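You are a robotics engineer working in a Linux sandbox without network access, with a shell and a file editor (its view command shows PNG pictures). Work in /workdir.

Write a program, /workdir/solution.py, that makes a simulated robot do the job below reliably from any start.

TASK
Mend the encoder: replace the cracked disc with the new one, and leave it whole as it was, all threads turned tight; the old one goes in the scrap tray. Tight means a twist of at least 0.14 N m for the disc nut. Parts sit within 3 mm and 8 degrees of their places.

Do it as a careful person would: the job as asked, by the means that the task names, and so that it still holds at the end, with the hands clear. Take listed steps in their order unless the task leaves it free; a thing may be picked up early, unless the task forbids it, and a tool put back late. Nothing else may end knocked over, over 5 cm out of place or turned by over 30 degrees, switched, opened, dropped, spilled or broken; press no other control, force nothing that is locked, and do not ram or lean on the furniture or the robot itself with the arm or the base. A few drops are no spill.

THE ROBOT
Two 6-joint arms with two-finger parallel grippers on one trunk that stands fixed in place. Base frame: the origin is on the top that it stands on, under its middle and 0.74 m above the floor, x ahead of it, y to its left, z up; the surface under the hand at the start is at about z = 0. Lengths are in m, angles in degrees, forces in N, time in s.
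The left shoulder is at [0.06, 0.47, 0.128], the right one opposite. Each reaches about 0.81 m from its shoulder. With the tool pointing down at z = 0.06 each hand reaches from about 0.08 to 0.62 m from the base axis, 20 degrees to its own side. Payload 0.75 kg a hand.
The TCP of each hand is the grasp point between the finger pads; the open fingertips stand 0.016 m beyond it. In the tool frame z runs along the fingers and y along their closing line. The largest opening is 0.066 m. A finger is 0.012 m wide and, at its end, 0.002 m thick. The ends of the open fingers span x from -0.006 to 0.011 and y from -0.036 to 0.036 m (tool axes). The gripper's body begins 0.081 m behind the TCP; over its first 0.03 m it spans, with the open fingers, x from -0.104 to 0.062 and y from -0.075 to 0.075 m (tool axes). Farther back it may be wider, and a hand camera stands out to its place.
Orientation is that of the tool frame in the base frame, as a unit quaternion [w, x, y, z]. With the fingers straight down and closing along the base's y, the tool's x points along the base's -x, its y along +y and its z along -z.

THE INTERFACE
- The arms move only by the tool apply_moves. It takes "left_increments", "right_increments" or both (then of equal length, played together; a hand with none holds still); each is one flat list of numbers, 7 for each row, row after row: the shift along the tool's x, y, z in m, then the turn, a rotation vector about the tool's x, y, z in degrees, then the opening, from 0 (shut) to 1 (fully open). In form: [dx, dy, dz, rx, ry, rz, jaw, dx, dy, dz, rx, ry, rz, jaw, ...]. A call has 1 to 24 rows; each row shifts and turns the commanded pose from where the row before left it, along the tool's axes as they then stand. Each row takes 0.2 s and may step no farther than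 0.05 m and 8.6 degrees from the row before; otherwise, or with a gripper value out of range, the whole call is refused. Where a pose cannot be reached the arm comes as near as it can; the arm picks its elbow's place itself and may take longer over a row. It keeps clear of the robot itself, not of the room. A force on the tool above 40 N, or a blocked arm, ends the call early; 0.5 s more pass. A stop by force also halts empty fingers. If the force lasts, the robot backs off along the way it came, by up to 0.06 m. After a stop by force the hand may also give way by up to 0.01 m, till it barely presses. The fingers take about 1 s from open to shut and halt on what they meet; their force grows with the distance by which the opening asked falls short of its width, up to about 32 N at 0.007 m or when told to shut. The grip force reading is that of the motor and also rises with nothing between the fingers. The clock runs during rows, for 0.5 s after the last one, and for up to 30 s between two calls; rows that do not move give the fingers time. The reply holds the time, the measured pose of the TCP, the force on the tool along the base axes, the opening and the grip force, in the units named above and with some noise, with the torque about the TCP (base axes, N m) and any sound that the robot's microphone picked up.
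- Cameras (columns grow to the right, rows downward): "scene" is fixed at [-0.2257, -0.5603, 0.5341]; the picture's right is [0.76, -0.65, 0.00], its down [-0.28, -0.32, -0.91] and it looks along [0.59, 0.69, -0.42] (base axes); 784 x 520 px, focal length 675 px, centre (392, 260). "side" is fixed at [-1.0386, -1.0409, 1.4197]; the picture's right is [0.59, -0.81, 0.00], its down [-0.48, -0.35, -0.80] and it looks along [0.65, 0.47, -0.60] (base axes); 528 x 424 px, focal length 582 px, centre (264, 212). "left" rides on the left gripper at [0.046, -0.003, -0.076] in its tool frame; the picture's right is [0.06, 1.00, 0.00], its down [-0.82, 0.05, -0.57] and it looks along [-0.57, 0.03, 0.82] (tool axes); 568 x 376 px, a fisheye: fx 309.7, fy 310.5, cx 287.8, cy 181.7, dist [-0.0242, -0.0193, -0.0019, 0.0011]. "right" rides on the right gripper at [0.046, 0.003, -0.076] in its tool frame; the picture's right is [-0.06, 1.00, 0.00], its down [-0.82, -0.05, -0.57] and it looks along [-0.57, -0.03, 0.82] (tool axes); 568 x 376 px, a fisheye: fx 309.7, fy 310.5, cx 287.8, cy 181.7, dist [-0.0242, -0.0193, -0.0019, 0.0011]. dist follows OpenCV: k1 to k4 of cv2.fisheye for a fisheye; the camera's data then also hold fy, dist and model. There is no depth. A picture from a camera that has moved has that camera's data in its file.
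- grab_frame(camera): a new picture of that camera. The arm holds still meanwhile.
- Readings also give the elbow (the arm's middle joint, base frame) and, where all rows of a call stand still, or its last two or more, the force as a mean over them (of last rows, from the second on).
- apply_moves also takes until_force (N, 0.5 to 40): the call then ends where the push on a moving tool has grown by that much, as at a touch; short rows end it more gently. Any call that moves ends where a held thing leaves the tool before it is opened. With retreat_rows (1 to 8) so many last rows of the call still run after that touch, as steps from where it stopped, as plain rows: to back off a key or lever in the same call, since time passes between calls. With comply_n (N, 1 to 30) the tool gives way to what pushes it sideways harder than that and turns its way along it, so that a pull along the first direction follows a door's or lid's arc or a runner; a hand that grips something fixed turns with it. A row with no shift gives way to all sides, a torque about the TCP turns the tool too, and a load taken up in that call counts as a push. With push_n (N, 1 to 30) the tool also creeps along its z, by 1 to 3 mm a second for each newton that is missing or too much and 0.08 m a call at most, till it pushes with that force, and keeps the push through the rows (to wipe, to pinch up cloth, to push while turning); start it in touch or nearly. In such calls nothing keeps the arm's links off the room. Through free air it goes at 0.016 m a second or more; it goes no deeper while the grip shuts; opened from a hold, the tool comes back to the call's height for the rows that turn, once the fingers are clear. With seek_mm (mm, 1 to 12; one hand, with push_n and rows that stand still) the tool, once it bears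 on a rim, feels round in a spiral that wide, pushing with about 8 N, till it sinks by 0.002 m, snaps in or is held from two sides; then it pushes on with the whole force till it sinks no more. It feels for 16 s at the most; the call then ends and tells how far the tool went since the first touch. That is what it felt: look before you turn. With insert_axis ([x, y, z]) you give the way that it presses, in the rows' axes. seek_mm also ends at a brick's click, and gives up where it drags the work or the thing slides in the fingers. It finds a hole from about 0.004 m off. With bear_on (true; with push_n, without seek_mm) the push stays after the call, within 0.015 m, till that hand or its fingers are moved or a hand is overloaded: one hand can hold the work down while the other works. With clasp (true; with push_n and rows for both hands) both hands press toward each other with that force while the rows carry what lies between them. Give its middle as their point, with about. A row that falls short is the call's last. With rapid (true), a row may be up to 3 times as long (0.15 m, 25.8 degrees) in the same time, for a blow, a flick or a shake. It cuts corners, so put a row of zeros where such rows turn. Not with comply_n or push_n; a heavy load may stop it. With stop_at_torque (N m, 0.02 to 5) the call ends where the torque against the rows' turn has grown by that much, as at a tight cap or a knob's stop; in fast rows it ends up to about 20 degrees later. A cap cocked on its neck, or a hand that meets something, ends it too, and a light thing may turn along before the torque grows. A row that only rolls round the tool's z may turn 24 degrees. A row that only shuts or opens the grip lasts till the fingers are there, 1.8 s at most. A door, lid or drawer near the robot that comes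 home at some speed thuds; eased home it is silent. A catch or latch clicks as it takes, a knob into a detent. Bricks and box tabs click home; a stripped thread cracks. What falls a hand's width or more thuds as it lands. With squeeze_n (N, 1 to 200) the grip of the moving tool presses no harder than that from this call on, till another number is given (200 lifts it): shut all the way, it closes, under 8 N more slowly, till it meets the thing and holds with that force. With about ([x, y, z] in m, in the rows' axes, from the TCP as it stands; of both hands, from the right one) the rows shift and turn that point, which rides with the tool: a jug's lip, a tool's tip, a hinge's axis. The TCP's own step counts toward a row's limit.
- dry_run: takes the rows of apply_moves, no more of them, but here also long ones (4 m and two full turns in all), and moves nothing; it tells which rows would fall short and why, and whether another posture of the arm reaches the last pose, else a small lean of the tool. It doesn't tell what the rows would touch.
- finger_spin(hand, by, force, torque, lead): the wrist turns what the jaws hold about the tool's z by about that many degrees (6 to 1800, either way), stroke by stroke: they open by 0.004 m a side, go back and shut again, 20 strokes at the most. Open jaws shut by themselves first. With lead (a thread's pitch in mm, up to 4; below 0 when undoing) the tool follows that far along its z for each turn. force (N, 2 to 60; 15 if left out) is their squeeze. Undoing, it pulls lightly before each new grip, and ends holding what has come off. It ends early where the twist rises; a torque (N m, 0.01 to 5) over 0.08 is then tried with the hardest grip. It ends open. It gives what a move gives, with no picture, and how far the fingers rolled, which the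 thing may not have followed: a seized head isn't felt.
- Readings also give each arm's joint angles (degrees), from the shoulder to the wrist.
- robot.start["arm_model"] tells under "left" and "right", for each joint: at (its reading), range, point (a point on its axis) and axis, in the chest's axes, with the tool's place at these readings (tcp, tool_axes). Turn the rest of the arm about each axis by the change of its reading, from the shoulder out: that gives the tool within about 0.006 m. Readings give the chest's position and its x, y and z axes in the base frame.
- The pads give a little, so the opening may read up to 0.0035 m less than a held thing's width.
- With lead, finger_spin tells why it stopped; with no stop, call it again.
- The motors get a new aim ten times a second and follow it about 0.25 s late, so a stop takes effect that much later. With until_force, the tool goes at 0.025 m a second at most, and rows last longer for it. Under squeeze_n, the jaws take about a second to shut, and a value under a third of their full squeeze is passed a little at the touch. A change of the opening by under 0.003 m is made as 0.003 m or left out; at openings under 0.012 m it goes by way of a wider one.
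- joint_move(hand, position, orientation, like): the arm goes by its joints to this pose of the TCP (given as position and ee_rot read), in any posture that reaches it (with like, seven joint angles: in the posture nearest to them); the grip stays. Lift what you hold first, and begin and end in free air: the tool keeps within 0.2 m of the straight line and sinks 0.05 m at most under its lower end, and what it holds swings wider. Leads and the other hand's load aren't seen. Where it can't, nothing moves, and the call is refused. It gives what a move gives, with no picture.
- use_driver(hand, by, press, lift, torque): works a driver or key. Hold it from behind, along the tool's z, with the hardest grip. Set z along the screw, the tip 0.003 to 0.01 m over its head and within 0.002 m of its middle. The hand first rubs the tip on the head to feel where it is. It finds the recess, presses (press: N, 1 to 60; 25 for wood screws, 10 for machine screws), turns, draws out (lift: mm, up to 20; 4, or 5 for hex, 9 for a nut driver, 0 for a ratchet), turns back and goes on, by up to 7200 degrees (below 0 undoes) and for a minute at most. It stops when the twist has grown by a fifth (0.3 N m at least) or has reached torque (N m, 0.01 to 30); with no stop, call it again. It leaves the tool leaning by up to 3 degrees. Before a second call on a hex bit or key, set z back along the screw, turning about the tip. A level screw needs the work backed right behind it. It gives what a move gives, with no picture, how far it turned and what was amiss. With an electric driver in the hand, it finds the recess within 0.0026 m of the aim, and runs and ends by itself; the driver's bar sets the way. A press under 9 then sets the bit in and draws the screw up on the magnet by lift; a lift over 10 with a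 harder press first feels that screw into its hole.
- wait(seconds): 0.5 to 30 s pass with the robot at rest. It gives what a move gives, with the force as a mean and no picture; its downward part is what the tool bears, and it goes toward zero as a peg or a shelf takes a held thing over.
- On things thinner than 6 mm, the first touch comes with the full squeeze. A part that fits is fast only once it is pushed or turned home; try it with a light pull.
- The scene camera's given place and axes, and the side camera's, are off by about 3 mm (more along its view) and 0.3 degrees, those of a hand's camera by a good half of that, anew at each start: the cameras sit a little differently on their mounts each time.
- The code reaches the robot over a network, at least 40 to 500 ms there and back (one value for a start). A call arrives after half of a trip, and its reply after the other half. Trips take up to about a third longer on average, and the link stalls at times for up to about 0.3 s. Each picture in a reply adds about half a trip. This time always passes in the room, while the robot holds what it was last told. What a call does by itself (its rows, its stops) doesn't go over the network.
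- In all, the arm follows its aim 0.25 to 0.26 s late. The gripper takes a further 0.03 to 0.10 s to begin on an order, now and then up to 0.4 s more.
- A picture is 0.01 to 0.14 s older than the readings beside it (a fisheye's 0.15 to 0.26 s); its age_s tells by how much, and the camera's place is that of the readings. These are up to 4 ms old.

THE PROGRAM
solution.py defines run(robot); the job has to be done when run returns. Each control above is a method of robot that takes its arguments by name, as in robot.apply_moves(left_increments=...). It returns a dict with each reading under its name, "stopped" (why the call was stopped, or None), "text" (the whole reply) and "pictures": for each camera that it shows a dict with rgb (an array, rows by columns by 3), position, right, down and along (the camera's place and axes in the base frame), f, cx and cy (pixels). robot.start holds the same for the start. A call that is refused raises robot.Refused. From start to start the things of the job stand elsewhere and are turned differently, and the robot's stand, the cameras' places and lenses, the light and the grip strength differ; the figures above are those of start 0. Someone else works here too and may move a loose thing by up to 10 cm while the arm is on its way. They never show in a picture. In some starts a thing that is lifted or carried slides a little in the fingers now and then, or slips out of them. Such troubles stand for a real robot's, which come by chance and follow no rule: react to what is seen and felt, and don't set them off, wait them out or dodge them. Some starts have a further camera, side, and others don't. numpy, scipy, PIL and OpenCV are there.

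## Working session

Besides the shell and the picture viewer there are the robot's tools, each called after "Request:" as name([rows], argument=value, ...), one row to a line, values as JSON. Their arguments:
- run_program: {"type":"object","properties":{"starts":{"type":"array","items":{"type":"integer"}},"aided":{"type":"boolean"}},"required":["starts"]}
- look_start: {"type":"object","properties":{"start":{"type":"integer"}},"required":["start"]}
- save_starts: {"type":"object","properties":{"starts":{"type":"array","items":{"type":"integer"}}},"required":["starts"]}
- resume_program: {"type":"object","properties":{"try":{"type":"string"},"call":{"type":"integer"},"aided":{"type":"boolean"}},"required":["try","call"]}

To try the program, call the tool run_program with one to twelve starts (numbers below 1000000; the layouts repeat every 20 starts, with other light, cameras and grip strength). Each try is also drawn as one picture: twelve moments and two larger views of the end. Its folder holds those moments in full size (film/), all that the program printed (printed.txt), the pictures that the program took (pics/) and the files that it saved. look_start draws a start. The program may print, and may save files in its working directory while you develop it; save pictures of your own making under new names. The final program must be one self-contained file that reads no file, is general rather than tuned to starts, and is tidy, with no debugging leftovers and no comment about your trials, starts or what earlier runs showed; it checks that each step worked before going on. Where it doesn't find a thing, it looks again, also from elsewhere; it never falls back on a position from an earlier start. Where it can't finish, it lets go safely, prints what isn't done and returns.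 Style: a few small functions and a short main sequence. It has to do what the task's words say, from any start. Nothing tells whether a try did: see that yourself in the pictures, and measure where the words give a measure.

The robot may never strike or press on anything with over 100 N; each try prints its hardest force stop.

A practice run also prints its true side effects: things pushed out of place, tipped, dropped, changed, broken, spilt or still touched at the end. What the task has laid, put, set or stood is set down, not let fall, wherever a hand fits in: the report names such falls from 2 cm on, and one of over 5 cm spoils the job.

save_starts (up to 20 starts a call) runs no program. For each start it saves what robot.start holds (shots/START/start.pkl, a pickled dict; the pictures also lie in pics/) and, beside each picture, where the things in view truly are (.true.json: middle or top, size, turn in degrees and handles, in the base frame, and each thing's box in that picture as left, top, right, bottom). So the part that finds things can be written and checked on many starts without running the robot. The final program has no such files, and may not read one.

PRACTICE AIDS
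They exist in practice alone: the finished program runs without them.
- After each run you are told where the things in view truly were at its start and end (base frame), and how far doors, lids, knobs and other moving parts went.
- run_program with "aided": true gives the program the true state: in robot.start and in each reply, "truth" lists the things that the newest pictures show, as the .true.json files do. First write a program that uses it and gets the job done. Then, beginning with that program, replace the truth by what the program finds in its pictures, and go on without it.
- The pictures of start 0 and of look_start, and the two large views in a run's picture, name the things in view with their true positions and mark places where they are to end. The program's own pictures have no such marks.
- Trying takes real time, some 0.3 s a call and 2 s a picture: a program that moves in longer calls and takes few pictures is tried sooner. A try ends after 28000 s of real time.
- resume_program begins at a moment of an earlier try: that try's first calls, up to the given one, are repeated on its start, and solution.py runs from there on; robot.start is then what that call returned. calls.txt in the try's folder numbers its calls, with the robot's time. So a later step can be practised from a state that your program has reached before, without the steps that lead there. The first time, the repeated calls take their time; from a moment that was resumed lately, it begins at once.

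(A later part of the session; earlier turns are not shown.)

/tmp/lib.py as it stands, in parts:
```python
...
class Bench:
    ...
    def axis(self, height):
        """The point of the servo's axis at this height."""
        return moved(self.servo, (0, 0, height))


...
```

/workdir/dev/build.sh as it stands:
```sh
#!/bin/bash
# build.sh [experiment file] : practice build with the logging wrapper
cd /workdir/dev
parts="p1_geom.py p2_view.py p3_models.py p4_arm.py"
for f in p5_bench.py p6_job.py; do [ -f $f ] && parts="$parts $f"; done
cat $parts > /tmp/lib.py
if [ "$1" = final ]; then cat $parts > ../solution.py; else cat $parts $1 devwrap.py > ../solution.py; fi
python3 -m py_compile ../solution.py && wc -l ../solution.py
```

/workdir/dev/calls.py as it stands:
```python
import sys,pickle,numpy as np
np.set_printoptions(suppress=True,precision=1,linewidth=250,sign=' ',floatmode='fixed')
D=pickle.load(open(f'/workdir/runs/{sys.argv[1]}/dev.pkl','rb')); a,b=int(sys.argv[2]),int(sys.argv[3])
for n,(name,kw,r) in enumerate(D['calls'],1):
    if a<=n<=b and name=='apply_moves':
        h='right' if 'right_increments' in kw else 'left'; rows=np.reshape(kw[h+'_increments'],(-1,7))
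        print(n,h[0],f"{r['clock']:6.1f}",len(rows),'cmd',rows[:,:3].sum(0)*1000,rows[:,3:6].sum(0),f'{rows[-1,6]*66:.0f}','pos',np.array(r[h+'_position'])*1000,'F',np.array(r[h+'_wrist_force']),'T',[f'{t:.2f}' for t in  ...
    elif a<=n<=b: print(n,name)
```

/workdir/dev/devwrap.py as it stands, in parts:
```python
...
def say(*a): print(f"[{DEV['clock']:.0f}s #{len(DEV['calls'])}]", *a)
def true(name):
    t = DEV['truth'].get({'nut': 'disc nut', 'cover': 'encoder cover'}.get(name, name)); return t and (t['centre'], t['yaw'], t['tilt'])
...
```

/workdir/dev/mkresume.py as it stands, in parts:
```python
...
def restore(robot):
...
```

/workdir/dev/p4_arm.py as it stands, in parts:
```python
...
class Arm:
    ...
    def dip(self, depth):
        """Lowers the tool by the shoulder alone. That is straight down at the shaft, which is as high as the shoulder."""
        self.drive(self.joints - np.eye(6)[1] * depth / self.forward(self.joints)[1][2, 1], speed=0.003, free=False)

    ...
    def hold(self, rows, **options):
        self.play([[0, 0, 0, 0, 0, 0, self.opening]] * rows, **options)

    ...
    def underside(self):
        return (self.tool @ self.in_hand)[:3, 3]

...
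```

```bash
cd /workdir/dev; cat p5_bench.py
```

```text
# ---------------------------------------------------------------- finding things

SERVO_SPREAD = [0.004] * 3 + [2] * 3
SERVO_PIVOT = (0, 0, 0.13)
GRIPPER_BODY = np.array([(x, y, 0) for x in np.linspace(-0.104, 0.062, 12) for y in np.linspace(-0.075, 0.075, 11)])
YAWS = range(-90, 91, 15)


def apart(a, b):
    return np.linalg.norm((np.asarray(a) - b)[..., :2], axis=-1)


def shifts(reach, step, heights=(0,)):
    steps = np.arange(-reach, reach + step / 2, step)
    return np.array([pose((x, y, z)) for x in steps for y in steps for z in heights])


def on_map(layer, points):
    return map_coordinates(layer, np.moveaxis((points - MAP[0, 0])[..., :2] / CELL, -1, 0), order=1, mode='nearest')


def depth_in(mask):
    """How far each cell lies inside a mask."""
    return cv2.distanceTransform(mask.astype(np.uint8), cv2.DIST_L2, 5) * CELL


def blue_patches(view):
    """The size and the middle of each patch that may be the fitted cover."""
    *tints, seen = view.from_above(0.135)
    count, labels = cv2.connectedComponents((seen & (is_blue(*tints) > 0.5)).astype(np.uint8))
    patches = [MAP[labels == k] for k in range(1, count)]
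    return [(len(cells), cells.mean(axis=0)) for cells in patches if len(cells) * CELL ** 2 > 0.001]


def fit_servo(view, frame, cover_on):
    """The servo's pose near an expected one, or None if the picture doesn't bear it out."""
    frame, agree = fit(view, servo_marks(cover_on), frame, SERVO_SPREAD, (8, 5, 3, 2), SERVO_PIVOT)
    say('   servo', view.number, np.array(agree), moved(frame, SERVO_PIVOT) * 1000, turn_of(frame))
    return frame if agree[0] > 0.6 and max(agree[1:3]) > 0.6 else None


def find_servo(view, guess):
    """The pose of a covered servo that stands about here and is turned in any way, or None."""
    marks = servo_marks(True)
    frame, _ = search(view, marks[3:], pose(guess), shifts(0.04, 0.004), 4)
    frame, _ = fit(view, marks[3:], frame, [0.01] * 3 + [0] * 3, (10, 6, 3))
    pivot, angles = moved(frame, SERVO_PIVOT), range(-8, 9, 2)
    tilts = np.array([about(pivot, np.r_[0, 0, 0, a, b, 0]) for a in angles for b in angles])
    found = [search(view, marks[:2], frame @ pose(turn=(0, 0, yaw)), tilts, 3) for yaw in range(-90, 90, 5)]
    return fit_servo(view, max(found, key=lambda pair: pair[1])[0], True)


def sight(view, part, behind):
    """The places where a view shows something of this part's size and tint lying on the bench or in a tray."""
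    *tints, seen = view.from_above(part.height / 2, behind)
    beyond = np.hypot(*np.mgrid[-45:46, -45:46]) * CELL - part.radius
    inner, outer = np.float32(beyond < 0), np.float32((beyond > 0.006) & (beyond < 0.016 + part.height / 4))

    def total(layer, kernel):
        return cv2.filter2D(np.float32(layer * seen), -1, kernel, borderType=cv2.BORDER_CONSTANT)

    tint = part.tint(*tints)
    score = (total(tint, inner) / (total(1, inner) + 1)
             - total(np.maximum(tint, 1 - is_ground(*tints)), outer) / (total(1, outer) + 1))
    score *= (total(1, inner) > 0.6 * inner.sum()) & (total(1, outer) > 0.3 * outer.sum())
    peaks = (score > 0.45) & (score == cv2.dilate(score, np.ones((21, 21))))
    say('   sight', view.number, part.name, MAP[peaks][:, :2].ravel() * 1000, score[peaks], f'{score.max():.2f}')
    return MAP[peaks][np.argsort(-score[peaks])]


def measure(view, part, frame, spread, reach=0.008):
    """A part's pose near an expected one, or None if the picture doesn't bear it out."""
    frame, _ = search(view, part.marks, frame, shifts(reach, 0.001, (-0.003, 0, 0.003)))
    frame, agree = fit(view, part.marks, frame, spread, (4, 3, 2), (0, 0, part.height / 2))
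    say('   measure', view.number, part.name, np.array(agree), frame[:3, 3] * 1000, turn_of(frame))
    note(view, part.name, frame)
    return frame if agree[0] > 0.55 else None


class Bench:
    """The two arms, and what their cameras have shown of the bench."""

    def __init__(self, robot):
        self.arms = [Arm(robot, 'right'), Arm(robot, 'left')]
        self.cover, self.nut = make_cover(), make_nut()
        self.old, self.new = make_disc('cracked disc', is_copper, True), make_disc('new disc', is_steel, False)
        self.parts = [self.cover, self.nut, self.old, self.new]
        self.servo = self.worker = self.clearance = None
        self.bare, self.red, self.low = np.zeros((3, *MAP.shape[:2]), bool)

    def use(self, arm):
        """Makes room for an arm."""
        for other in self.arms:
            if other is not arm:
                other.rest()
        return arm

    def peer(self, arm, place):
        """A picture from high over a place, and the joint angles that go with it."""
        self.use(arm).travel(upright((*place[:2], 0.27)), **ROUGHLY)
        return arm.picture(), arm.joints

    def survey(self):
        """Finds the servo with each hand, and learns where the bench is clear."""
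        views = []
        for arm in self.arms:
            shots = [self.peer(arm, (x, 0.13 * arm.side)) for x in (0.29, 0.19, 0.09)]
            arm.calibrate(shots)
            further = [(x, y * arm.side) for y in (0.03, 0.23) for x in (0.14, 0.24)]
            while not self.first_fix(arm, shots):
                if not further:
                    raise Trouble('the servo was not found')
                shots.append(self.peer(arm, further.pop(0)))
            views += [arm.view(*shot) for shot in shots]
        for view in views:
            *tints, seen = view.from_above(0)
            self.bare |= seen & (is_bench(*tints) > 0.5)
            self.red |= seen & (is_red(*tints) > 0.5)
            self.low |= seen & (is_ground(*tints) > 0.5)
        self.map_clearance()
        self.worker = self.nearest(self.servo[:3, 3])
        self.hunt(self.new, views)

    def first_fix(self, arm, shots):
        views = [(arm.view(*shot), shot[1]) for shot in shots]
        patches = [(size, guess, *view) for view in views for size, guess in blue_patches(view[0])]
        for _, guess, view, joints in sorted(patches, key=lambda patch: -patch[0]):
            seen = find_servo(view, guess)
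            if seen is None:
                continue
            if self.servo is None:
                level = about(view.tool[:3, 3], np.r_[0, 0, 0, np.degrees(np.cross(seen[:3, 2], [0, 0, 1]))]) @ seen
                self.servo = pose(level[:3, 3] * [1, 1, 0], turn_of(level) * [0, 0, 1])
            if seen[:3, 0] @ self.servo[:3, 0] < 0:
                seen = seen @ pose(turn=(0, 0, 180))
            arm.anchor(view, joints, seen, self.servo)
            say('first fix', arm.hand, self.servo[:3, 3] * 1000, turn_of(self.servo), 'bias', arm.bias)
            return True
        return False

    def map_clearance(self):
        """Maps how far each cell is from what the gripper's body could meet."""
        low = self.low | (apart(MAP, self.servo[:3, 3]) < 0.1) | (apart(MAP, 0) < 0.1)
        low = depth_in(depth_in(~low) < 0.025) > 0.025
        self.clearance = np.min([apart(MAP, self.servo[:3, 3]) - 0.04, apart(MAP, 0) - 0.05,
                                 depth_in(low) - depth_in(~low) + 0.03], axis=0)

    def nearest(self, place):
        return min(self.arms, key=lambda arm: apart(arm.shoulder, place))

    def room(self, places):
        """For the hand low at these places: the best yaw, and how well it clears what stands there."""
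        bodies = np.array([moved(upright((0, 0, 0), yaw), GRIPPER_BODY) for yaw in YAWS])
        room = on_map(self.clearance, np.asarray(places)[..., None, None, :] + bodies).min(axis=-1)
        room = np.minimum(room, 0.03) - 1e-4 * np.abs(YAWS)
        return np.array(YAWS)[room.argmax(axis=-1)], room.max(axis=-1)

    def inspect(self, place, arm=None):
        """Looks at a place from above, and brings the maps up to date there. Gives the view."""
        arm = arm or self.nearest(place)
        view = arm.view(*self.peer(arm, np.add(place, [0.015 if arm.held else -0.02, 0, 0])))
        *tints, seen = view.from_above(0, self.servo_bodies() + arm.load())
        near = seen & (apart(MAP, place) < 0.05)
        self.bare[near] = is_bench(*tints)[near] > 0.5
        self.red[seen] = is_red(*tints)[seen] > 0.5
        note(view, 'inspect', pose(place))
        return view

    @staticmethod
    def stands(near):
        """Places to look at, from the nearest on."""
        places = [(x, y, 0) for x in (0.06, 0.14, 0.22, 0.3, 0.36) for y in (-0.3, -0.18, -0.06, 0.06, 0.18, 0.3)]
        return [near] + sorted((p for p in places if apart(p, 0) > 0.12), key=lambda p: apart(p, near))

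    def free_place(self, arms):
        """A bare place near the servo which these arms reach with ease."""
        places = MAP[::4, ::4][depth_in(self.bare)[::4, ::4] > 0.04]
        places = np.array([p for p in places if all(arm.reaches(upright(p + [0, 0, 0.035])) for arm in arms)])
        if not len(places):
            raise Trouble('no place on the bench is free')
        merit = self.room(places)[1] - 0.05 * apart(places, self.servo[:3, 3])
        merit += np.minimum(on_map(depth_in(self.bare), places), 0.06) / 2
        for arm in arms:
            merit -= 0.2 * np.maximum(np.abs(apart(places, arm.shoulder) - 0.37) - 0.08, 0)
        for part in self.parts:
            if not part.fitted and not any(arm.held is part for arm in arms):
                merit -= 0.5 * np.maximum(0.08 + part.radius - apart(places, part.place), 0)
        return places[merit.argmax()]

    def scrap_depth(self):
        """How far each cell lies inside the red tray."""
        return depth_in(depth_in(depth_in(~self.red) < 0.012) > 0.012)

    def scrap_place(self, arm=None):
        """The middle of the scrap tray, which is looked for unless enough of it is mapped."""
        stands = self.stands(MAP[np.unravel_index(self.scrap_depth().argmax(), self.red.shape)] if self.red.any() else self.axis(0))
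        for stand in stands:
            depth = self.scrap_depth()
            if depth.max() > 0.04:
                return MAP[depth > depth.max() - 0.003].mean(axis=0) + [0, 0, 0.004]
            if arm is None or self.nearest(stand) is arm:
                self.inspect(stand, arm)
        raise Trouble('the scrap tray was not found')

    def hunt(self, part, views=()):
        """Looks for a part until two pictures show it at one place, which they won't for a print on the leaflet."""
        stands = self.stands(self.axis(0) if part.place is None else part.place)
        views, found = list(views), []
        while views or stands:
            places = sight(views.pop(0) if views else self.inspect(stands.pop(0)), part, self.servo_bodies())
            for place in places:
                if any(apart(place, earlier) < 0.008 + part.radius / 2 for earlier in found):
                    part.place, part.lost = place, False
                    say('found', part.name, place * 1000, true(part.name))
                    return
            found += list(places)
        raise Trouble(f'the {part.name} was not found')

    def fix(self, arm):
        """Looks at the servo and corrects the arm's bias by it. Gives the view."""
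        for _ in range(3):
            view = arm.look()
            clear = view.blind
            view.hide(arm.load())
            seen = fit_servo(view, self.servo, self.cover.fitted)
            if seen is None:
                marks = servo_marks(self.cover.fitted)[:2]
                seen = fit_servo(view, search(view, marks, self.servo, shifts(0.02, 0.002), 3)[0], self.cover.fitted)
            if seen is not None:
                arm.anchor(view, arm.joints, seen, self.servo)
                note(view, 'servo+cover' if self.cover.fitted else 'servo', self.servo)
                view.blind = clear
                return view
            arm.rise(0.015)
        raise Trouble('the servo could not be made out')

    def servo_bodies(self):
        top = drum(0.028, 0.1, 0.146 if self.cover.fitted else 0.125)
        return [moved(self.servo, body) for body in (PLATE, block(0.03, 0.03, 0, 0.1), top)]

    def axis(self, height):
        """The point of the servo's axis at this height."""
        return moved(self.servo, (0, 0, height))
```

```bash
cd /workdir/dev; cat p6_job.py; cat mkresume.py
```

```text
# ---------------------------------------------------------------- handling parts

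def grip_pose(part, place, yaw, above=0.0):
    return upright(np.add(place, [0, 0, part.grip + above]), yaw) @ pose((-PAD, 0, 0))


def clear_of(part):
    """How far over its grip pose the hand has to be for the fingertips to be clear of a part."""
    return part.height + 0.024 - part.grip


def open_for(arm, part):
    arm.held, opening = None, min(part.width + 0.016, FULL_OPENING)
    if arm.opening != opening:
        arm.jaws(opening)


def grip(arm, part, place, yaw, across=0.0012):
    """Lowers the open fingers round a part and shuts them."""
    arm.go(grip_pose(part, place, yaw), across, 0.002, speed=0.015)
    in_hand = np.linalg.inv(arm.tool) @ pose(place, (0, 0, arm.yaw))
    arm.jaws(0, squeeze_n=part.squeeze)
    say('grip', part.name, f'gap {arm.gap * 1000:.1f}', in_hand[:3, 3] * 1000)
    if abs(arm.gap - part.width) > 0.002:
        release(arm, part)
        raise Mishap(f'the fingers missed the {part.name}')
    in_hand[1, 3] = 0
    arm.held, arm.in_hand = part, in_hand


def release(arm, part):
    open_for(arm, part)
    arm.rise(clear_of(part) + 0.015, speed=0.015)


def pick_up(bench, arm, part):
    """Picks a part up from the bench, looking at it twice on the way down."""
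    yaw = bench.room(part.place)[0]
    open_for(bench.use(arm), part)
    arm.travel(grip_pose(part, part.place, yaw, clear_of(part) + 0.06), **ROUGHLY)
    view, part.lost = arm.look(), True
    places = [place for place in sight(view, part, bench.servo_bodies()) if apart(place, part.place) < 0.04]
    frame = measure(view, part, pose((places + [part.place])[0]), [0.003, 0.003, 0.004, 1, 1, 0])
    if frame is not None:
        arm.go(grip_pose(part, frame[:3, 3], yaw, clear_of(part) + 0.003))
        frame = measure(arm.look(), part, frame, [0.002, 0.002, 0.003, 1, 1, 0], 0.004)
    if frame is None:
        raise Mishap(f'the {part.name} is not where it was')
    part.place = frame[:3, 3]
    grip(arm, part, part.place, yaw)
    part.lost = False
    arm.rise(0.03, speed=0.015)


def set_down(bench, arm, choose):
    """Stands the held part at the place that choose gives, once a look has borne the choice out."""
    part, place = arm.held, choose()
    for _ in range(6):
        bench.inspect(place, arm)
        seen, place = place, choose()
        say('choose', seen * 1000, place * 1000)
        if apart(seen, place) > 0.025:
            continue
        arm.travel(arm.holding_at(place + [0, 0, 0.014], bench.room(place)[0]), across=0.004, height=0.005)
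        arm.press(3)
        say('set down', part.name, arm.underside() * 1000, arm.force, true(part.name))
        if arm.underside()[2] < place[2] + 0.009:
            part.place = arm.underside()
            return release(arm, part)
        bench.bare[apart(MAP, place) < 0.02] = bench.red[apart(MAP, place) < 0.02] = False
        arm.rise(0.05)
    raise Trouble(f'there is nowhere to put the {part.name}')


def put_aside(bench, arm, arms):
    set_down(bench, arm, lambda: bench.free_place(arms))


def grip_fitted(bench, part):
    arm, place = bench.use(bench.worker), bench.axis(part.level)
    open_for(arm, part)
    over = grip_pose(part, place, 0, max(clear_of(part), SHAFT_TOP + 0.026 - part.level - part.grip))
    arm.travel(pose((0, 0, 0.015)) @ over, **ROUGHLY)
    bench.fix(arm)
    arm.go(over)
    bench.fix(arm)
    grip(arm, part, place, 0)


def turn_nut(bench, to, **options):
    """One stroke of the wrist, which follows the thread."""
    arm, start = bench.worker, bench.worker.joints[5]
    arm.roll(to, PITCH, **options)
    bench.nut.level -= (arm.joints[5] - start) / 360 * PITCH
    say('stroke', f'level {bench.nut.level * 1000:.1f} twist {arm.twist:.2f} gap {arm.gap * 1000:.1f}', (arm.underside() - bench.axis(0)) * 1000, true('nut'))


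def regrip_nut(bench, at):
    """Lets go of the nut and takes it again with the wrist rolled back."""
    arm, nut = bench.worker, bench.nut
    arm.drive(arm.joints, rest=0)
    open_for(arm, nut)
    arm.roll(at)
    grip(arm, nut, bench.axis(nut.level), arm.yaw, 0.002)


def unscrew(bench):
    arm, nut = bench.worker, bench.nut
    for _ in range(12):
        turn_nut(bench, -ROLL_LIMIT)
        if nut.level > nut.seat + 0.0048 and not arm.is_stopped(-0.004):
            return
        regrip_nut(bench, ROLL_LIMIT)
    raise Trouble('the nut does not come off')


def take_off(bench, part):
    arm = bench.worker
    grip_fitted(bench, part)
    home = arm.joints[5]
    if part is bench.nut:
        unscrew(bench)
    part.fitted = False
    arm.rise(SHAFT_TOP + 0.025 - arm.underside()[2], speed=0.008)
    if part is bench.nut:
        arm.roll(home)


def fetch(bench, arm, part):
    """Gets a part into an arm's fingers, by way of the other arm if this one doesn't reach it."""
    while arm.held is not part:
        holder = next((other for other in bench.arms if other.held is part), None)
        if holder:
            put_aside(bench, holder, bench.arms)
            pick_up(bench, arm, part)
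        elif part.fitted:
            take_off(bench, part)
        elif part.lost:
            bench.hunt(part)
        else:
            pick_up(bench, arm if apart(arm.shoulder, part.place) < 0.55 else bench.nearest(part.place), part)


def line_up(bench, offset):
    """Brings the held part over the shaft, just short of where it meets the servo."""
    arm, part = bench.worker, bench.worker.held
    gripped, height = arm.in_hand, part.mouth + 0.005
    arm.travel(arm.holding_at(bench.axis(SHAFT_TOP + 0.018), 0), across=0.004, height=0.004)
    for _ in range(5):
        frame = measure(bench.fix(arm), part, arm.tool @ gripped, [0.002, 0.001, 0.001, 0, 0, 0], 0.004)
        if frame is None:
            raise Mishap(f'the {part.name} is not as it was in the fingers')
        arm.in_hand = np.linalg.inv(arm.tool) @ frame
        target = arm.holding_at(bench.axis(height) + [offset, 0, 0], 0)
        say('line up', (frame[:3, 3] - bench.axis(height)) * 1000, turn_of(frame), 'in hand', arm.in_hand[:3, 3] * 1000, true(part.name))
        if np.all(np.less(arm.miss(target), (0.0009, 0.003, 2.5))):
            break
        arm.go(target, 0.0007, 0.0022, tries=6, speed=0.01)


def put_on(bench, part, is_on):
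    """Lowers a part onto the servo, a little to either side in turn, until is_on says that it is on."""
    arm = bench.worker
    fetch(bench, arm, part)
    for offset in (0, 0, 0.0015, -0.0015):
        line_up(bench, offset)
        arm.is_stopped(arm.underside()[2] - part.mouth + 0.005)
        say('lowered', (arm.underside() - bench.axis(0)) * 1000, arm.force, true(part.name))
        if is_on():
            part.fitted = True
            return
        arm.rise(SHAFT_TOP + 0.015 - arm.underside()[2], speed=0.008)
    raise Trouble(f'the {part.name} does not go on')


def push_home(bench, part, force):
    arm = bench.worker

    def is_home():
        arm.press(force)
        say('pressed', (arm.underside() - bench.axis(0)) * 1000, arm.force, true(part.name))
        return arm.underside()[2] < part.seat + 0.003

    if not part.fitted:
        put_on(bench, part, is_home)
        release(arm, part)
    frame = measure(bench.fix(arm), part, pose(bench.axis(part.seat)), [0.002, 0.002, 0.003, 2, 2, 0], 0.003)
    if frame is not None:
        say('check', (frame[:3, 3] - bench.axis(part.seat)) * 1000, tilt_of(frame), true(part.name))


# ---------------------------------------------------------------- the job

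def park(bench, part):
    fetch(bench, bench.worker, part)
    put_aside(bench, bench.worker, [bench.worker])


def scrap(bench, part):
    arm = bench.nearest(bench.scrap_place())
    fetch(bench, arm, part)
    set_down(bench, arm, lambda: bench.scrap_place(arm))
    places = sight(bench.inspect(part.place), part, bench.servo_bodies())
    say('scrap check', [(p * 1000, on_map(bench.scrap_depth(), p[None])) for p in places])


def screw_on(bench, nut):
    arm = bench.worker

    def has_taken():
        home, nut.level = arm.joints[5], SHAFT_TOP - 0.0025
        turn_nut(bench, ROLL_LIMIT, pace=14, stop_at_torque=0.08)
        if arm.is_stopped(-0.003):
            return True
        arm.rise(0.01)
        arm.roll(home)
        return False

    if nut.fitted:
        grip_fitted(bench, nut)
    else:
        put_on(bench, nut, has_taken)
    for _ in range(12):
        regrip_nut(bench, -ROLL_LIMIT)
        turn_nut(bench, ROLL_LIMIT, pace=14, stop_at_torque=0.06)
        twists = [0]
        while arm.stopped or twists[1:]:
            if arm.joints[5] > ROLL_LIMIT:
                break
            arm.roll(arm.joints[5] + 3, pace=1.5)
            twists.append(-arm.twist)
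            say('twist', np.array(twists))
            if np.mean(twists[-2:]) > 0.22:
                arm.drive(arm.joints, rest=0)
                release(arm, nut)
                return
    raise Trouble('the nut does not get tight')


def attempt(step, *arguments):
    for tries_left in range(4, -1, -1):
        try:
            return step(*arguments)
        except Mishap as mishap:
            if not tries_left:
                raise
            print(f'Once more, as {mishap}.')


def run(robot):
    bench = Bench(robot)
    keep(bench)
    bench.survey()
    attempt(park, bench, bench.cover)
    attempt(park, bench, bench.nut)
    attempt(scrap, bench, bench.old)
    attempt(push_home, bench, bench.new, 4)
    attempt(screw_on, bench, bench.nut)
    attempt(push_home, bench, bench.cover, 10)
    for arm in bench.arms:
        arm.rest()
import sys,pickle,base64,zlib,subprocess
run,call,exp=sys.argv[1],int(sys.argv[2]),sys.argv[3]
D=pickle.load(open(f'/workdir/runs/{run}/dev.pkl','rb'))
call-=D.get('first',0)
maps={k:(v.astype('float16') if k=='clearance' else v) for k,v in D['maps'].items()}
blob=base64.b64encode(zlib.compress(pickle.dumps((D['states'][call],maps)),9)).decode()
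open('/workdir/dev/_resume.py','w').write(f'''
import base64, zlib, pickle
def restore(robot):
    state, maps = pickle.loads(zlib.decompress(base64.b64decode({blob!r})))
    DEV['first'] = {int(sys.argv[2])}
    b = Bench(robot); keep(b)
    b.servo = state['servo']; b.bare, b.low, b.clearance = maps['bare'], maps['low'], maps['clearance'].astype(float)
    things = {{t.name: t for t in b.parts}}
    for n, v in state['things'].items(): things[n].place, things[n].fitted, things[n].level, things[n].lost = v
    b.red = maps['red']
    for a in b.arms:
        for k, v in state['arms'][a.hand].items(): setattr(a, k, v)
        a.held = a.held and things[a.held]
        if a.hand == state['worker']: b.worker = a
    return b
'''+open('/workdir/dev/'+exp).read())
subprocess.run(['/workdir/dev/build.sh','_resume.py'])
```

```bash
cd /workdir; cat runs/024_start0/printed.txt | cut -c1-220 | head -220; ls runs/024_start0
```

```text
[9s #7]    servo 2 [0.91 1.   1.   1.  ] [290.17 -61.98 141.6 ] [ 0.38 -4.07  0.69]
[9s #7] first fix right [280.6  -62.93  -0.  ] [0.   0.   0.69] bias [-2.33  0.62 -1.16  4.03  1.43 -1.75]
[20s #14]    servo 6 [1.   0.48 1.   0.96] [264.69 -72.9  129.22] [-0.28 -0.28 -2.87]
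[20s #14] first fix left [280.6  -62.93  -0.  ] [0.   0.   0.69] bias [-1.35 -1.05  1.14  0.1   0.28  2.23]
[20s #14]    sight 3 new disc [ 158. -506.  312. -230.] [0.59 0.95] 0.95
[20s #14]    sight 4 new disc [ 312. -228.  480. -278.] [0.96 0.47] 0.96
[20s #14] found new disc [ 312. -228.    0.] ([0.305, -0.232, 0.011], -68.0, 0)
[27s #17]    servo 12 [1.   1.   1.   0.98] [282.28 -68.39 129.53] [-0.23  0.46  0.59]
[29s #19]    servo 13 [1.   1.   1.   0.97] [280.27 -63.81 129.94] [0.04 0.04 0.71]
[37s #24]   # 24 heard: pop
[37s #24] grip cover gap 54.2 [ 1.02  0.76 34.92]
[44s #28] choose [ 184. -208.    0.] [ 184. -208.    0.]
[55s #34] set down cover [ 183.2  -208.98    1.74] [ 1.  -0.3  4.3] ([0.178, -0.221, 0.023], -91.0, 0)
[66s #41]    servo 15 [1. 1. 1.] [280.86 -63.32 129.73] [-0.15 -0.13  0.74]
[68s #43]    servo 16 [0.99 0.99 1.  ] [280.6  -62.34 130.43] [ 0.1  -0.05  0.66]
[75s #48] grip nut gap 20.7 [ 0.73 -0.19 18.56]
[78s #49] stroke level 127.6 twist 0.05 gap 20.7 [ -0.05   0.52 127.48] ([0.275, -0.07, 0.135], 136.0, 0)
[86s #54] grip nut gap 20.7 [ 0.88 -0.22 17.94]
[89s #55] stroke level 128.5 twist 0.02 gap 20.7 [ -1.38  -0.8  128.39] ([0.275, -0.07, 0.136], 106.0, 0)
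[96s #59] grip nut gap 20.7 [ 1.39 -0.64 17.77]
[99s #60] stroke level 129.5 twist -0.01 gap 20.7 [ -0.12   0.32 129.04] ([0.275, -0.07, 0.136], 75.0, 0)
[107s #65] grip nut gap 20.7 [ 2.74  0.41 18.55]
[110s #66] stroke level 130.4 twist 0.01 gap 20.7 [ -0.21   0.32 130.4 ] ([0.275, -0.07, 0.137], 44.0, 0)
[117s #70] grip nut gap 20.7 [ 0.22 -1.38 18.74]
[120s #71] stroke level 131.3 twist 0.02 gap 20.7 [ -0.18   0.21 130.96] ([0.275, -0.07, 0.138], 11.0, 0)
[128s #76] grip nut gap 20.7 [ 1.92 -0.72 18.79]
[132s #77] stroke level 132.2 twist 0.03 gap 20.7 [  0.52   0.59 132.12] ([0.275, -0.07, 0.139], -25.0, 0)
[149s #89] grip nut gap 20.3 [ 1.07  0.19 21.32]
[153s #90] stroke level 133.1 twist -0.02 gap 20.3 [  0.83   1.82 132.98] ([0.275, -0.07, 0.14], -58.0, 1)
[164s #97] choose [ 112. -128.    0.] [ 112. -128.    0.]
[175s #103] set down nut [ 115.21 -124.94    1.17] [-0.6  0.   7.2] ([0.114, -0.138, 0.007], 90.0, 1)
[186s #110]    servo 18 [1. 1. 1.] [280.66 -63.2  129.83] [-0.05  0.08  0.72]
[188s #112]    servo 19 [0.96 1.   1.  ] [280.51 -62.65 130.2 ] [0.01 0.   0.82]
[191s #114] grip cracked disc gap 16.8 [ 1.49  0.74 19.6 ]
[198s #118] choose [152.  32.   0.] [152.  32.   0.]
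[213s #126] set down cracked disc [153.3   35.41  -1.59] [-1.1 -3.4  6.2] ([0.15, 0.026, 0.007], -52.0, 0)
[228s #134]    sight 21 cracked disc [156.  28.] [0.85] 0.85
[228s #134]    measure 21 cracked disc [1.  1.  1.  0.9] [157.99  29.47   0.  ] [ 0.24 -0.38  0.  ]
[230s #136]    measure 22 cracked disc [1.   1.   0.96 0.34] [157.88  29.22   1.13] [ 0.43 -0.45 -0.  ]
[236s #140] grip cracked disc gap 16.8 [ 2.07 -0.67 20.75]
[243s #144] choose [302. 181.   4.] [301.54 174.31   4.  ]
[254s #150] set down cracked disc [303.94 172.78   4.86] [0.1 1.6 8.3] ([0.302, 0.164, 0.011], -81.0, 0)
[260s #154]    sight 24 cracked disc [304. 174.] [0.91] 0.91
[260s #154] scrap check [(array([304., 174.,   0.]), array([0.], dtype=float32))]
[267s #158]    sight 25 new disc [ 312. -224.  480. -268.  482. -222.] [0.96 0.52 0.51] 0.96
[267s #158]    measure 25 new disc [1.   1.   0.71 0.88] [ 313.16 -224.61    3.92] [ 0.02 -0.34  0.  ]
[269s #160]    measure 26 new disc [1.  1.  0.8 0.8] [ 313.52 -223.86    3.46] [-0.14 -0.87  0.  ]
[273s #162] grip new disc gap 16.4 [ 1.99 -0.45 20.  ]
[281s #167]    servo 27 [1. 1. 1.] [280.23 -63.11 129.65] [-0.04 -0.12  0.63]
[281s #167]    measure 27 new disc [0.91 0.93 0.62 0.03] [280.34 -61.69 157.12] [ 0.18 -0.43  0.32]
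[281s #167] line up [-0.26  1.24 17.12] [ 0.18 -0.43  0.32] in hand [ 1.86 -0.26 18.59] ([0.274, -0.069, 0.164], -68.0, 0)
[286s #171]    servo 28 [1. 1. 1.] [280.96 -62.75 130.31] [0.03 0.08 0.57]
[286s #171]    measure 28 new disc [0.93 0.83 0.64 0.03] [279.53 -63.06 140.99] [ 0.14 -0.53  0.34]
[286s #171] line up [-1.08 -0.13  0.99] [ 0.14 -0.53  0.34] in hand [ 2.06 -0.19 17.99] ([0.274, -0.07, 0.148], -68.0, 0)
[289s #174]    servo 29 [1.   0.97 1.  ] [280.79 -62.84 129.81] [-0.02 -0.02  0.79]
[289s #174]    measure 29 new disc [0.97 0.9  0.63 0.03] [280.81 -63.56 138.26] [ 0.27 -0.52 -0.03]
[289s #174] line up [ 0.2  -0.62 -1.74] [ 0.27 -0.52 -0.03] in hand [ 2.05 -0.16 18.02] ([0.275, -0.071, 0.145], -68.0, 1)
[293s #177] lowered [  0.35  -1.36 126.2 ] [-1.5 -1.6  1. ] ([0.275, -0.071, 0.133], -68.0, 1)
[298s #180] pressed [  0.43  -0.39 113.34] [-0.5 -0.2  8.1] ([0.275, -0.07, 0.12], -69.0, 1)
[301s #183]    servo 30 [1. 1. 1.] [280.57 -63.2  130.18] [0.01 0.09 0.63]
[301s #183]    measure 30 new disc [0.98 0.79 0.8  0.64] [280.67 -63.42 113.85] [-0.25  0.5   0.  ]
[301s #183] check [ 0.06 -0.49  0.85] 0.5610874373251457 ([0.275, -0.07, 0.12], -69.0, 0)
[308s #188]    sight 31 nut [ 120. -124.] [0.91] 0.91
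[308s #188]    measure 31 nut [0.95 1.  ] [ 117.68 -124.94    0.84] [ 0.15 -0.29  0.  ]
[310s #190]    measure 32 nut [0.74 1.  ] [ 117.57 -124.47    0.49] [ 0.39 -0.74 -0.  ]
[314s #192] grip nut gap 20.7 [ 1.22 -0.03 18.59]
[322s #197]    servo 33 [0.99 1.   1.  ] [280.39 -62.79 129.81] [ 0.08 -0.22  0.77]
[322s #197]    measure 33 nut [0.75 0.91] [281.3  -61.21 156.53] [ 0.44  0.19 -0.14]
[322s #197] line up [ 0.7   1.72 16.53] [ 0.44  0.19 -0.14] in hand [ 1.27 -0.18 18.23] ([0.275, -0.068, 0.164], 60.0, 1)
[324s #199]    servo 34 [0.99 1.   1.  ] [280.87 -62.45 130.27] [-0.04  0.17  0.66]
[324s #199]    measure 34 nut [0.78 0.95] [279.54 -63.56 138.  ] [ 0.24  0.13 -0.23]
[324s #199] line up [-1.07 -0.63 -2.  ] [ 0.24  0.13 -0.23] in hand [ 1.47 -0.15 17.97] ([0.274, -0.071, 0.145], 60.0, 1)
[328s #203]    servo 35 [1. 1. 1.] [280.66 -63.32 129.63] [ 0.08 -0.08  0.59]
[328s #203]    measure 35 nut [0.74 0.91] [281.63 -62.55 140.69] [ 0.51  0.09 -0.22]
[328s #203] line up [1.02 0.38 0.69] [ 0.51  0.09 -0.22] in hand [ 1.1  -0.21 18.46] ([0.275, -0.07, 0.148], 60.0, 1)
[332s #207]    servo 36 [1.   0.99 1.  ] [280.65 -62.73 130.49] [-0.07  0.06  0.7 ]
[332s #207]    measure 36 nut [0.74 1.  ] [279.76 -63.04 138.95] [ 0.35  0.16 -0.12]
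[332s #207] line up [-0.85 -0.11 -1.05] [ 0.35  0.16 -0.12] in hand [ 1.36 -0.15 18.12] ([0.274, -0.07, 0.146], 60.0, 1)
[337s #210] lowered [ -0.1   -0.03 131.97] [-0.2 -0.3  7.5] ([0.275, -0.07, 0.139], 63.0, 0)
[340s #211] stroke level 132.2 twist -0.07 gap 20.7 [ -0.45  -0.13 131.54] ([0.275, -0.07, 0.139], -38.0, 0)
[352s #219] grip nut gap 20.7 [ 1.52  0.51 18.35]
[361s #220] stroke level 131.3 twist -0.06 gap 20.7 [ -0.29   0.2  131.31] ([0.275, -0.07, 0.138], -4.0, 0)
[368s #224] grip nut gap 20.7 [ 0.83  0.05 18.87]
[374s #225] stroke level 130.4 twist -0.06 gap 20.3 [ -0.35  -0.06 130.27] ([0.275, -0.07, 0.137], 31.0, 0)
[381s #229] grip nut gap 20.3 [ 1.37  0.83 19.16]
[387s #230] stroke level 129.5 twist -0.03 gap 20.3 [ -0.43   0.27 129.92] ([0.275, -0.07, 0.136], 62.0, 0)
[394s #234] grip nut gap 20.3 [ 0.79  0.65 18.97]
[400s #235] stroke level 128.6 twist -0.04 gap 20.3 [ -0.07   0.47 128.46] ([0.275, -0.07, 0.136], 93.0, 0)
[409s #241] grip nut gap 20.3 [ 1.55  0.16 20.68]
[415s #242] stroke level 127.7 twist -0.04 gap 20.3 [ -0.41   0.26 129.33] ([0.275, -0.07, 0.135], 123.0, 0)
[423s #247] grip nut gap 20.3 [ 1.15 -0.44 17.56]
[428s #248]   # 248 stopped in row 19 (right hand): the torque grew by the amount asked; the commanded pose is now the measured one
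[428s #248] stroke level 127.0 twist 0.12 gap 20.3 [ -0.13   0.28 127.29] ([0.275, -0.07, 0.134], -121.0, 0)
[429s #249] twist [0.   0.15]
[430s #250] twist [0.   0.15 0.18]
[431s #251] twist [0.   0.15 0.18 0.2 ]
[432s #252] twist [0.   0.15 0.18 0.2  0.22]
[433s #253] twist [0.   0.15 0.18 0.2  0.22 0.26]
[444s #261]    sight 37 cover [ 190. -210.] [0.96] 0.96
[444s #261]    measure 37 cover [0.97] [ 182.95 -210.88    2.67] [-0.07 -0.12  0.  ]
[448s #264]    measure 38 cover [0.98] [ 182.95 -209.9     2.11] [-0.08 -0.    0.  ]
[451s #266] grip cover gap 54.2 [ 0.63  0.47 34.68]
[459s #271]    servo 39 [1. 1. 1.] [280.38 -63.37 128.94] [-0.01  0.12  1.11]
[459s #271]    measure 39 cover [0.93] [281.3  -62.23 153.34] [-0.56  0.1  -0.46]
[459s #271] line up [ 0.69  0.7  40.34] [-0.56  0.1  -0.46] in hand [ 0.47 -0.08 35.36] ([0.276, -0.069, 0.176], -91.0, 1)
[463s #274]    servo 40 [1. 1. 1.] [280.74 -62.33 131.06] [-0.1  -0.1   0.29]
[463s #274]    measure 40 cover [0.96] [280.78 -63.67 113.98] [-0.24  0.17  0.03]
[463s #274] line up [ 0.17 -0.73  0.98] [-0.24  0.17  0.03] in hand [ 0.46 -0.08 35.34] ([0.275, -0.071, 0.137], -91.0, 0)
[466s #276] lowered [ -0.11  -0.31 101.  ] [0.4 0.6 6. ] ([0.275, -0.07, 0.125], -91.0, 2)
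[468s #277] pressed [ -0.01   0.23 100.09] [ 0.   0.3 13.3] ([0.275, -0.069, 0.124], -90.0, 0)
[471s #280]    servo 41 [1.   1.   1.   0.97] [280.39 -63.37 130.53] [-0.02  0.1   0.71]
[471s #280]    measure 41 cover [0.98] [280.52 -62.88 100.11] [0.07 0.12 0.  ]
[471s #280] check [-0.08  0.05  0.11] 0.1382388782522683 ([0.275, -0.07, 0.124], -90.0, 0)
calls.txt
dev.pkl
film
film.png
pics
printed.txt
solution.py
```

```bash
cd /workdir; python3 dev/calls.py 024_start0 20 28; python3 dev/calls.py 024_start0 274 282; grep -l "pop" runs/*/printed.txt; grep -h "heard" runs/*/printed.txt | sort | uniq -c | sort -rn | head -20; cat dev/e19.py
```

```text
20 r   31.3 8 cmd [ 1.3 -0.9 34.0] [-0.7 -0.3 -0.2] 66 pos [280.3 -66.8 136.9] F [ 1.7  2.7  2.9] T -0.01 gap 65.9 q6 62.6 {} 
21 r   32.6 4 cmd [ 2.0  0.8  2.4] [ 0.0  0.0 -0.3] 66 pos [279.4 -66.8 131.7] F [ 2.6  3.7  2.3] T -0.02 gap 65.9 q6 62.4 {} 
22 r   34.0 4 cmd [-0.7  0.5 -3.7] [ 0.0 -0.0  0.1] 66 pos [278.8 -68.4 132.2] F [-2.9 -6.8 -2.5] T 0.02 gap 65.9 q6 62.3 {} 
23 r   35.4 4 cmd [-1.0  1.5 -3.0] [-0.4 -0.2  0.0] 66 pos [279.2 -67.2 133.8] F [-3.0 -6.4 -2.1] T 0.01 gap 65.9 q6 62.3 {} 
24 r   36.8 1 cmd [ 0.0  0.0  0.0] [ 0.0  0.0  0.0] 0 pos [278.8 -66.7 134.3] F [-3.3 -5.8  0.3] T 0.00 gap 54.2 q6 62.4 {'squeeze_n': 20} 
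25 r   40.0 13 cmd [ -3.9  -1.5 -59.7] [ 0.8  0.4  0.8] 0 pos [279.6 -65.3 195.5] F [-3.6 -7.0 -4.0] T -0.02 gap 54.2 q6 62.3 {} 
26 r   41.3 2 cmd [-0.4  0.1 -5.1] [-0.1 -0.0  0.1] 0 pos [280.0 -64.9 201.7] F [-4.7 -9.1 -4.0] T -0.03 gap 54.2 q6 62.2 {} 
27 r   43.9 10 cmd [  77.6 -154.7  -66.9] [-1.9 -1.0  0.6] 0 pos [ 201.3 -214.3  264.2] F [ 2.2  6.4  2.2] T 0.01 gap 54.2 q6 63.6 {} 
28 grab_frame
274 grab_frame
275 r  464.7 4 cmd [  0.4   0.7  10.7] [ 1.2  0.6 -0.1] 0 pos [279.4 -66.2 140.3] F [ 1.1  1.1  3.5] T -0.02 gap 54.2 q6 62.5 {} 
276 r  466.0 4 cmd [ 0.3  0.5  7.1] [ 0.8  0.4 -0.1] 0 pos [279.3 -65.6 135.5] F [ 0.4  0.6  6.0] T -0.03 gap 54.2 q6 62.5 {} 
277 r  467.6 5 cmd [ 0.0  0.0  0.0] [ 0.0  0.0  0.0] 0 pos [279.3 -65.2 134.6] F [  0.0   0.3  13.3] T -0.02 gap 54.2 q6 62.5 {'push_n': 10} 
278 r  468.6 1 cmd [ 0.0  0.0  0.0] [ 0.0  0.0  0.0] 66 pos [279.2 -66.3 129.0] F [ 1.3  1.8  2.1] T 0.01 gap 65.9 q6 62.5 {} 
279 r  471.0 9 cmd [ -2.6  -2.6 -51.7] [ 0.7  0.3  0.6] 66 pos [279.3 -66.4 173.7] F [-2.8 -6.9 -4.3] T 0.00 gap 65.9 q6 62.4 {} 
280 grab_frame
281 r  472.6 4 cmd [ -0.8  -1.8 -24.4] [-0.0  0.0  0.3] 66 pos [278.7 -66.2 199.8] F [-2.4 -8.2 -3.7] T 0.04 gap 65.9 q6 62.7 {} 
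282 r  475.8 13 cmd [  30.8 -278.3  -58.4] [-2.2 -1.0  0.3] 66 pos [ 248.8 -338.5  273.8] F [ 4.8  3.7  3.6] T -0.01 gap 65.9 q6 37.0 {} 
runs/005_start0/printed.txt
runs/014_start0/printed.txt
runs/024_start0/printed.txt
      1 heard: pop
      1 [37s #24]   # 24 heard: pop
      1 [34s #22]   # 22 heard: pop
      1 [293s #36]   # 36 heard: thud
def run(robot):
    b = restore(robot); arm = b.worker; nut=b.nut
    def rep(tag): say(tag, (underside(arm)-b.axis(0))*1000, 'F',arm.force, 'gap %.1f'%(arm.gap*1000), true('nut'))
    T=lambda h,d=(0,0): held_at(arm,b.axis(h)+[*d,0],0)
    for d in [(.0016,0),(0,-.002),(-.002,0),(0,.0024),(.002,.002)]:
        arm.go(T(0.140,d),across=.0005,tries=8); rep(f'--- {d}')
        for k in range(3): arm.dip(0.004,free=False); rep('dip')
        arm.dip(-0.007,free=False); rep('up')
```

View /workdir/runs/024_start0/film.png

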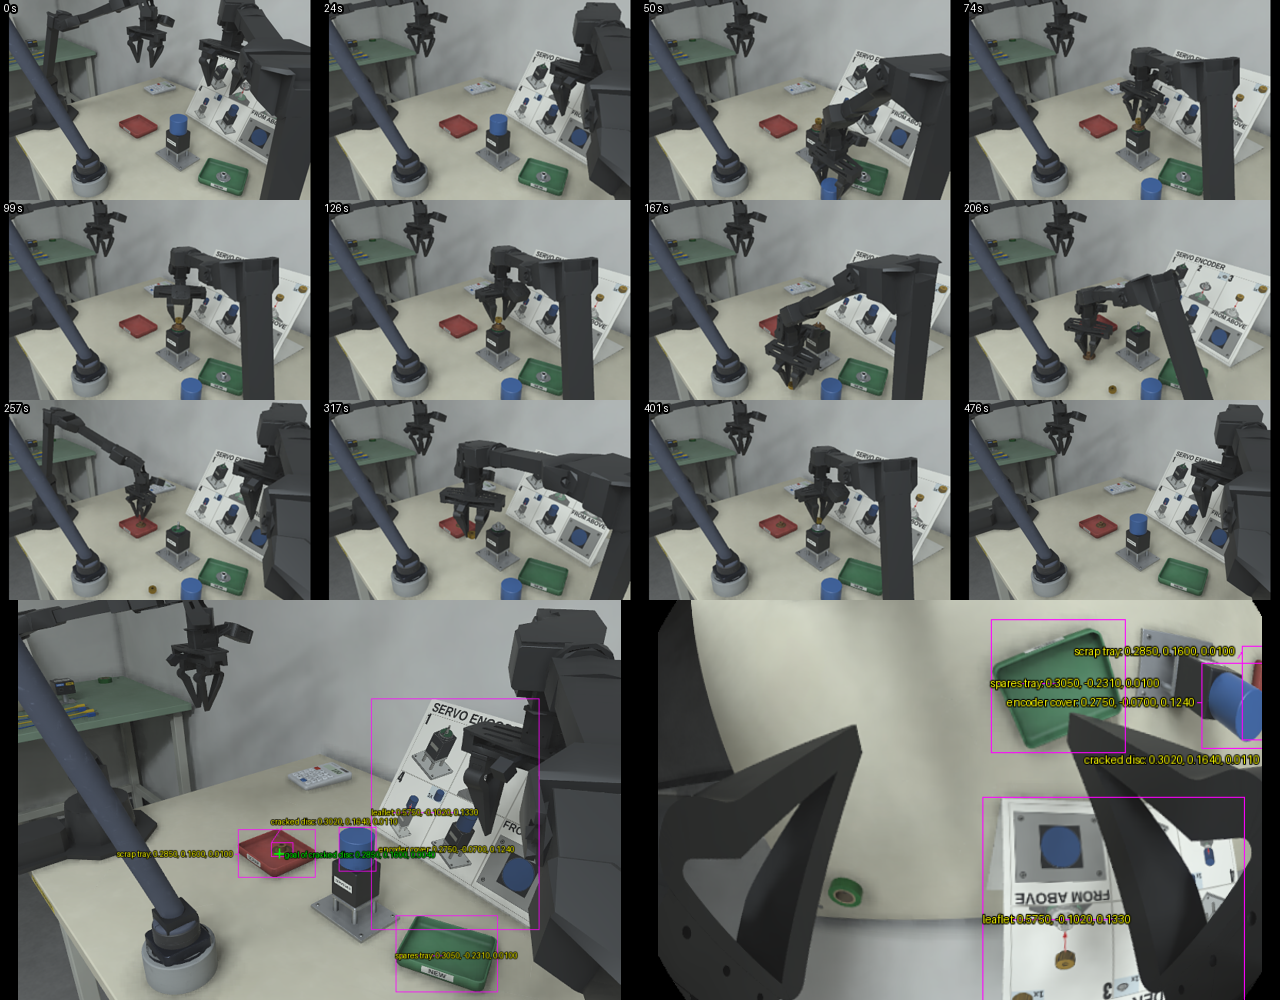

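```bash
cd /workdir; cat > dev/e20.py <<'EOF'
def run(robot):
    b = restore(robot); arm = b.worker; cover=b.cover
    def rep(tag): say(tag, (arm.underside()-b.axis(0))*1000, 'F',arm.force, 'gap %.1f'%(arm.gap*1000), true('cover'))
    rep('start')
    for f in (10, 13, 16, 20, 24, 28):
        arm.hold(10, push_n=f); rep(f'push {f}')
    for k in range(14):
        arm.dip(-0.0025); rep('up')
EOF
python3 dev/mkresume.py 024_start0 277 e20.py
```

```text
1219 ../solution.py
```

Request:
resume_program(try="024_start0", call=277, aided=true)

```text
start 0: the program ran to its end; ended at 503 s after 20 calls; force stops 0; side effects: none; picture: runs/025_start0/film.png
truly, at the start (base frame, m): new disc middle [0.305, -0.232, 0.011], turned -68.0 degrees; encoder cover middle [0.275, -0.07, 0.123], turned -90.0 degrees; scrap top [0.285, 0.16, 0.004], turned -90.0 degrees; spares tray middle [0.305, -0.232, 0.01], turned -68.0 degrees; scrap tray middle [0.285, 0.16, 0.01], turned -90.0 degrees; leaflet middle [0.575, -0.102, 0.133], turned -97.0 degrees
truly, at the end (base frame, m): new disc middle [0.275, -0.07, 0.12], turned -69.0 degrees; encoder cover middle [0.275, -0.07, 0.123], turned -90.0 degrees; cracked disc middle [0.302, 0.164, 0.011], turned -81.0 degrees; scrap top [0.285, 0.16, 0.004], turned -90.0 degrees; spares tray middle [0.305, -0.231, 0.01], turned -68.0 degrees; scrap tray middle [0.285, 0.16, 0.01], turned -90.0 degrees; leaflet middle [0.575, -0.102, 0.133], turned -97.0 degrees
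[468s #0] start [ -0.11   0.04 100.3 ] F [ 0.2 -0.1 13.2] gap 54.2 ([0.275, -0.069, 0.124], -90.0, 0)
[470s #1] push 10 [ 0.62 -1.54 58.94] F [1.4 1.7 3.8] gap 65.9 ([0.275, -0.07, 0.124], -90.0, 0)
[473s #2] push 13 [ 3.75 -0.18 37.9 ] F [-1.2 -0.7 15.3] gap 65.9 ([0.275, -0.069, 0.124], -90.0, 1)
[476s #3]   # 3 heard: snap
[476s #3] push 16 [ 3.47 -0.39 37.31] F [-2.2 -1.5 18.4] gap 65.9 ([0.275, -0.07, 0.123], -90.0, 1)
[478s #4] push 20 [ 3.62  0.16 37.23] F [-2.9 -2.5 23.5] gap 65.9 ([0.275, -0.07, 0.123], -90.0, 1)
[481s #5] push 24 [ 4.33  0.74 36.91] F [-2.  -2.2 26.5] gap 65.9 ([0.275, -0.07, 0.123], -90.0, 0)
[483s #6] push 28 [ 4.72  1.15 36.89] F [-2.9 -2.2 31. ] gap 65.9 ([0.275, -0.07, 0.123], -90.0, 0)
[485s #7] up [ 5.08  2.17 37.52] F [ 1.8  5.8 12.9] gap 65.9 ([0.275, -0.07, 0.123], -90.0, 0)
[486s #8] up [ 5.06  2.09 37.61] F [1.5 4.4 6.7] gap 65.9 ([0.275, -0.07, 0.123], -90.0, 0)
[487s #9] up [ 5.06  1.99 37.51] F [ 4.4 11.1  9.6] gap 65.9 ([0.275, -0.07, 0.123], -90.0, 0)
[489s #10] up [ 5.06  1.89 37.61] F [3.1 8.1 5. ] gap 65.9 ([0.275, -0.07, 0.123], -90.0, 0)
[490s #11] up [ 4.96  1.31 37.52] F [4.2 9.4 5.6] gap 65.9 ([0.275, -0.07, 0.123], -90.0, 0)
[492s #12] up [ 4.81  0.17 37.5 ] F [0.7 3.9 0.3] gap 65.9 ([0.275, -0.07, 0.123], -90.0, 0)
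[493s #13] up [ 4.93  0.15 37.51] F [2.9 9.3 2.6] gap 65.9 ([0.275, -0.07, 0.123], -90.0, 0)
[494s #14] up [ 5.75 -1.1  37.43] F [ 0.5  3.3 -2.6] gap 65.9 ([0.275, -0.07, 0.123], -90.0, 0)
[496s #15] up [ 5.88 -1.12 37.44] F [ 4.3  8.6 -0.9] gap 65.9 ([0.275, -0.07, 0.123], -90.0, 0)
[497s #16] up [ 5.65 -1.6  38.97] F [ 2.1  6.3 -3. ] gap 65.9 ([0.275, -0.07, 0.123], -90.0, 0)
[498s #17] up [ 6.53 -1.15 42.75] F [ 3.3  6.8 -1.3] gap 65.9 ([0.275, -0.07, 0.123], -90.0, 0)
[500s #18] up [ 6.12 -2.18 43.78] F [ 1.8  4.  -4. ] gap 65.9 ([0.275, -0.07, 0.123], -90.0, 0)
[501s #19] up [ 6.44 -0.92 47.26] F [ 3.2  5.3 -1.4] gap 65.9 ([0.275, -0.07, 0.123], -90.0, 0)
[502s #20] up [ 7.19 -0.61 49.56] F [ 2.3  6.1 -1.3] gap 65.9 ([0.275, -0.07, 0.123], -90.0, 0)
```

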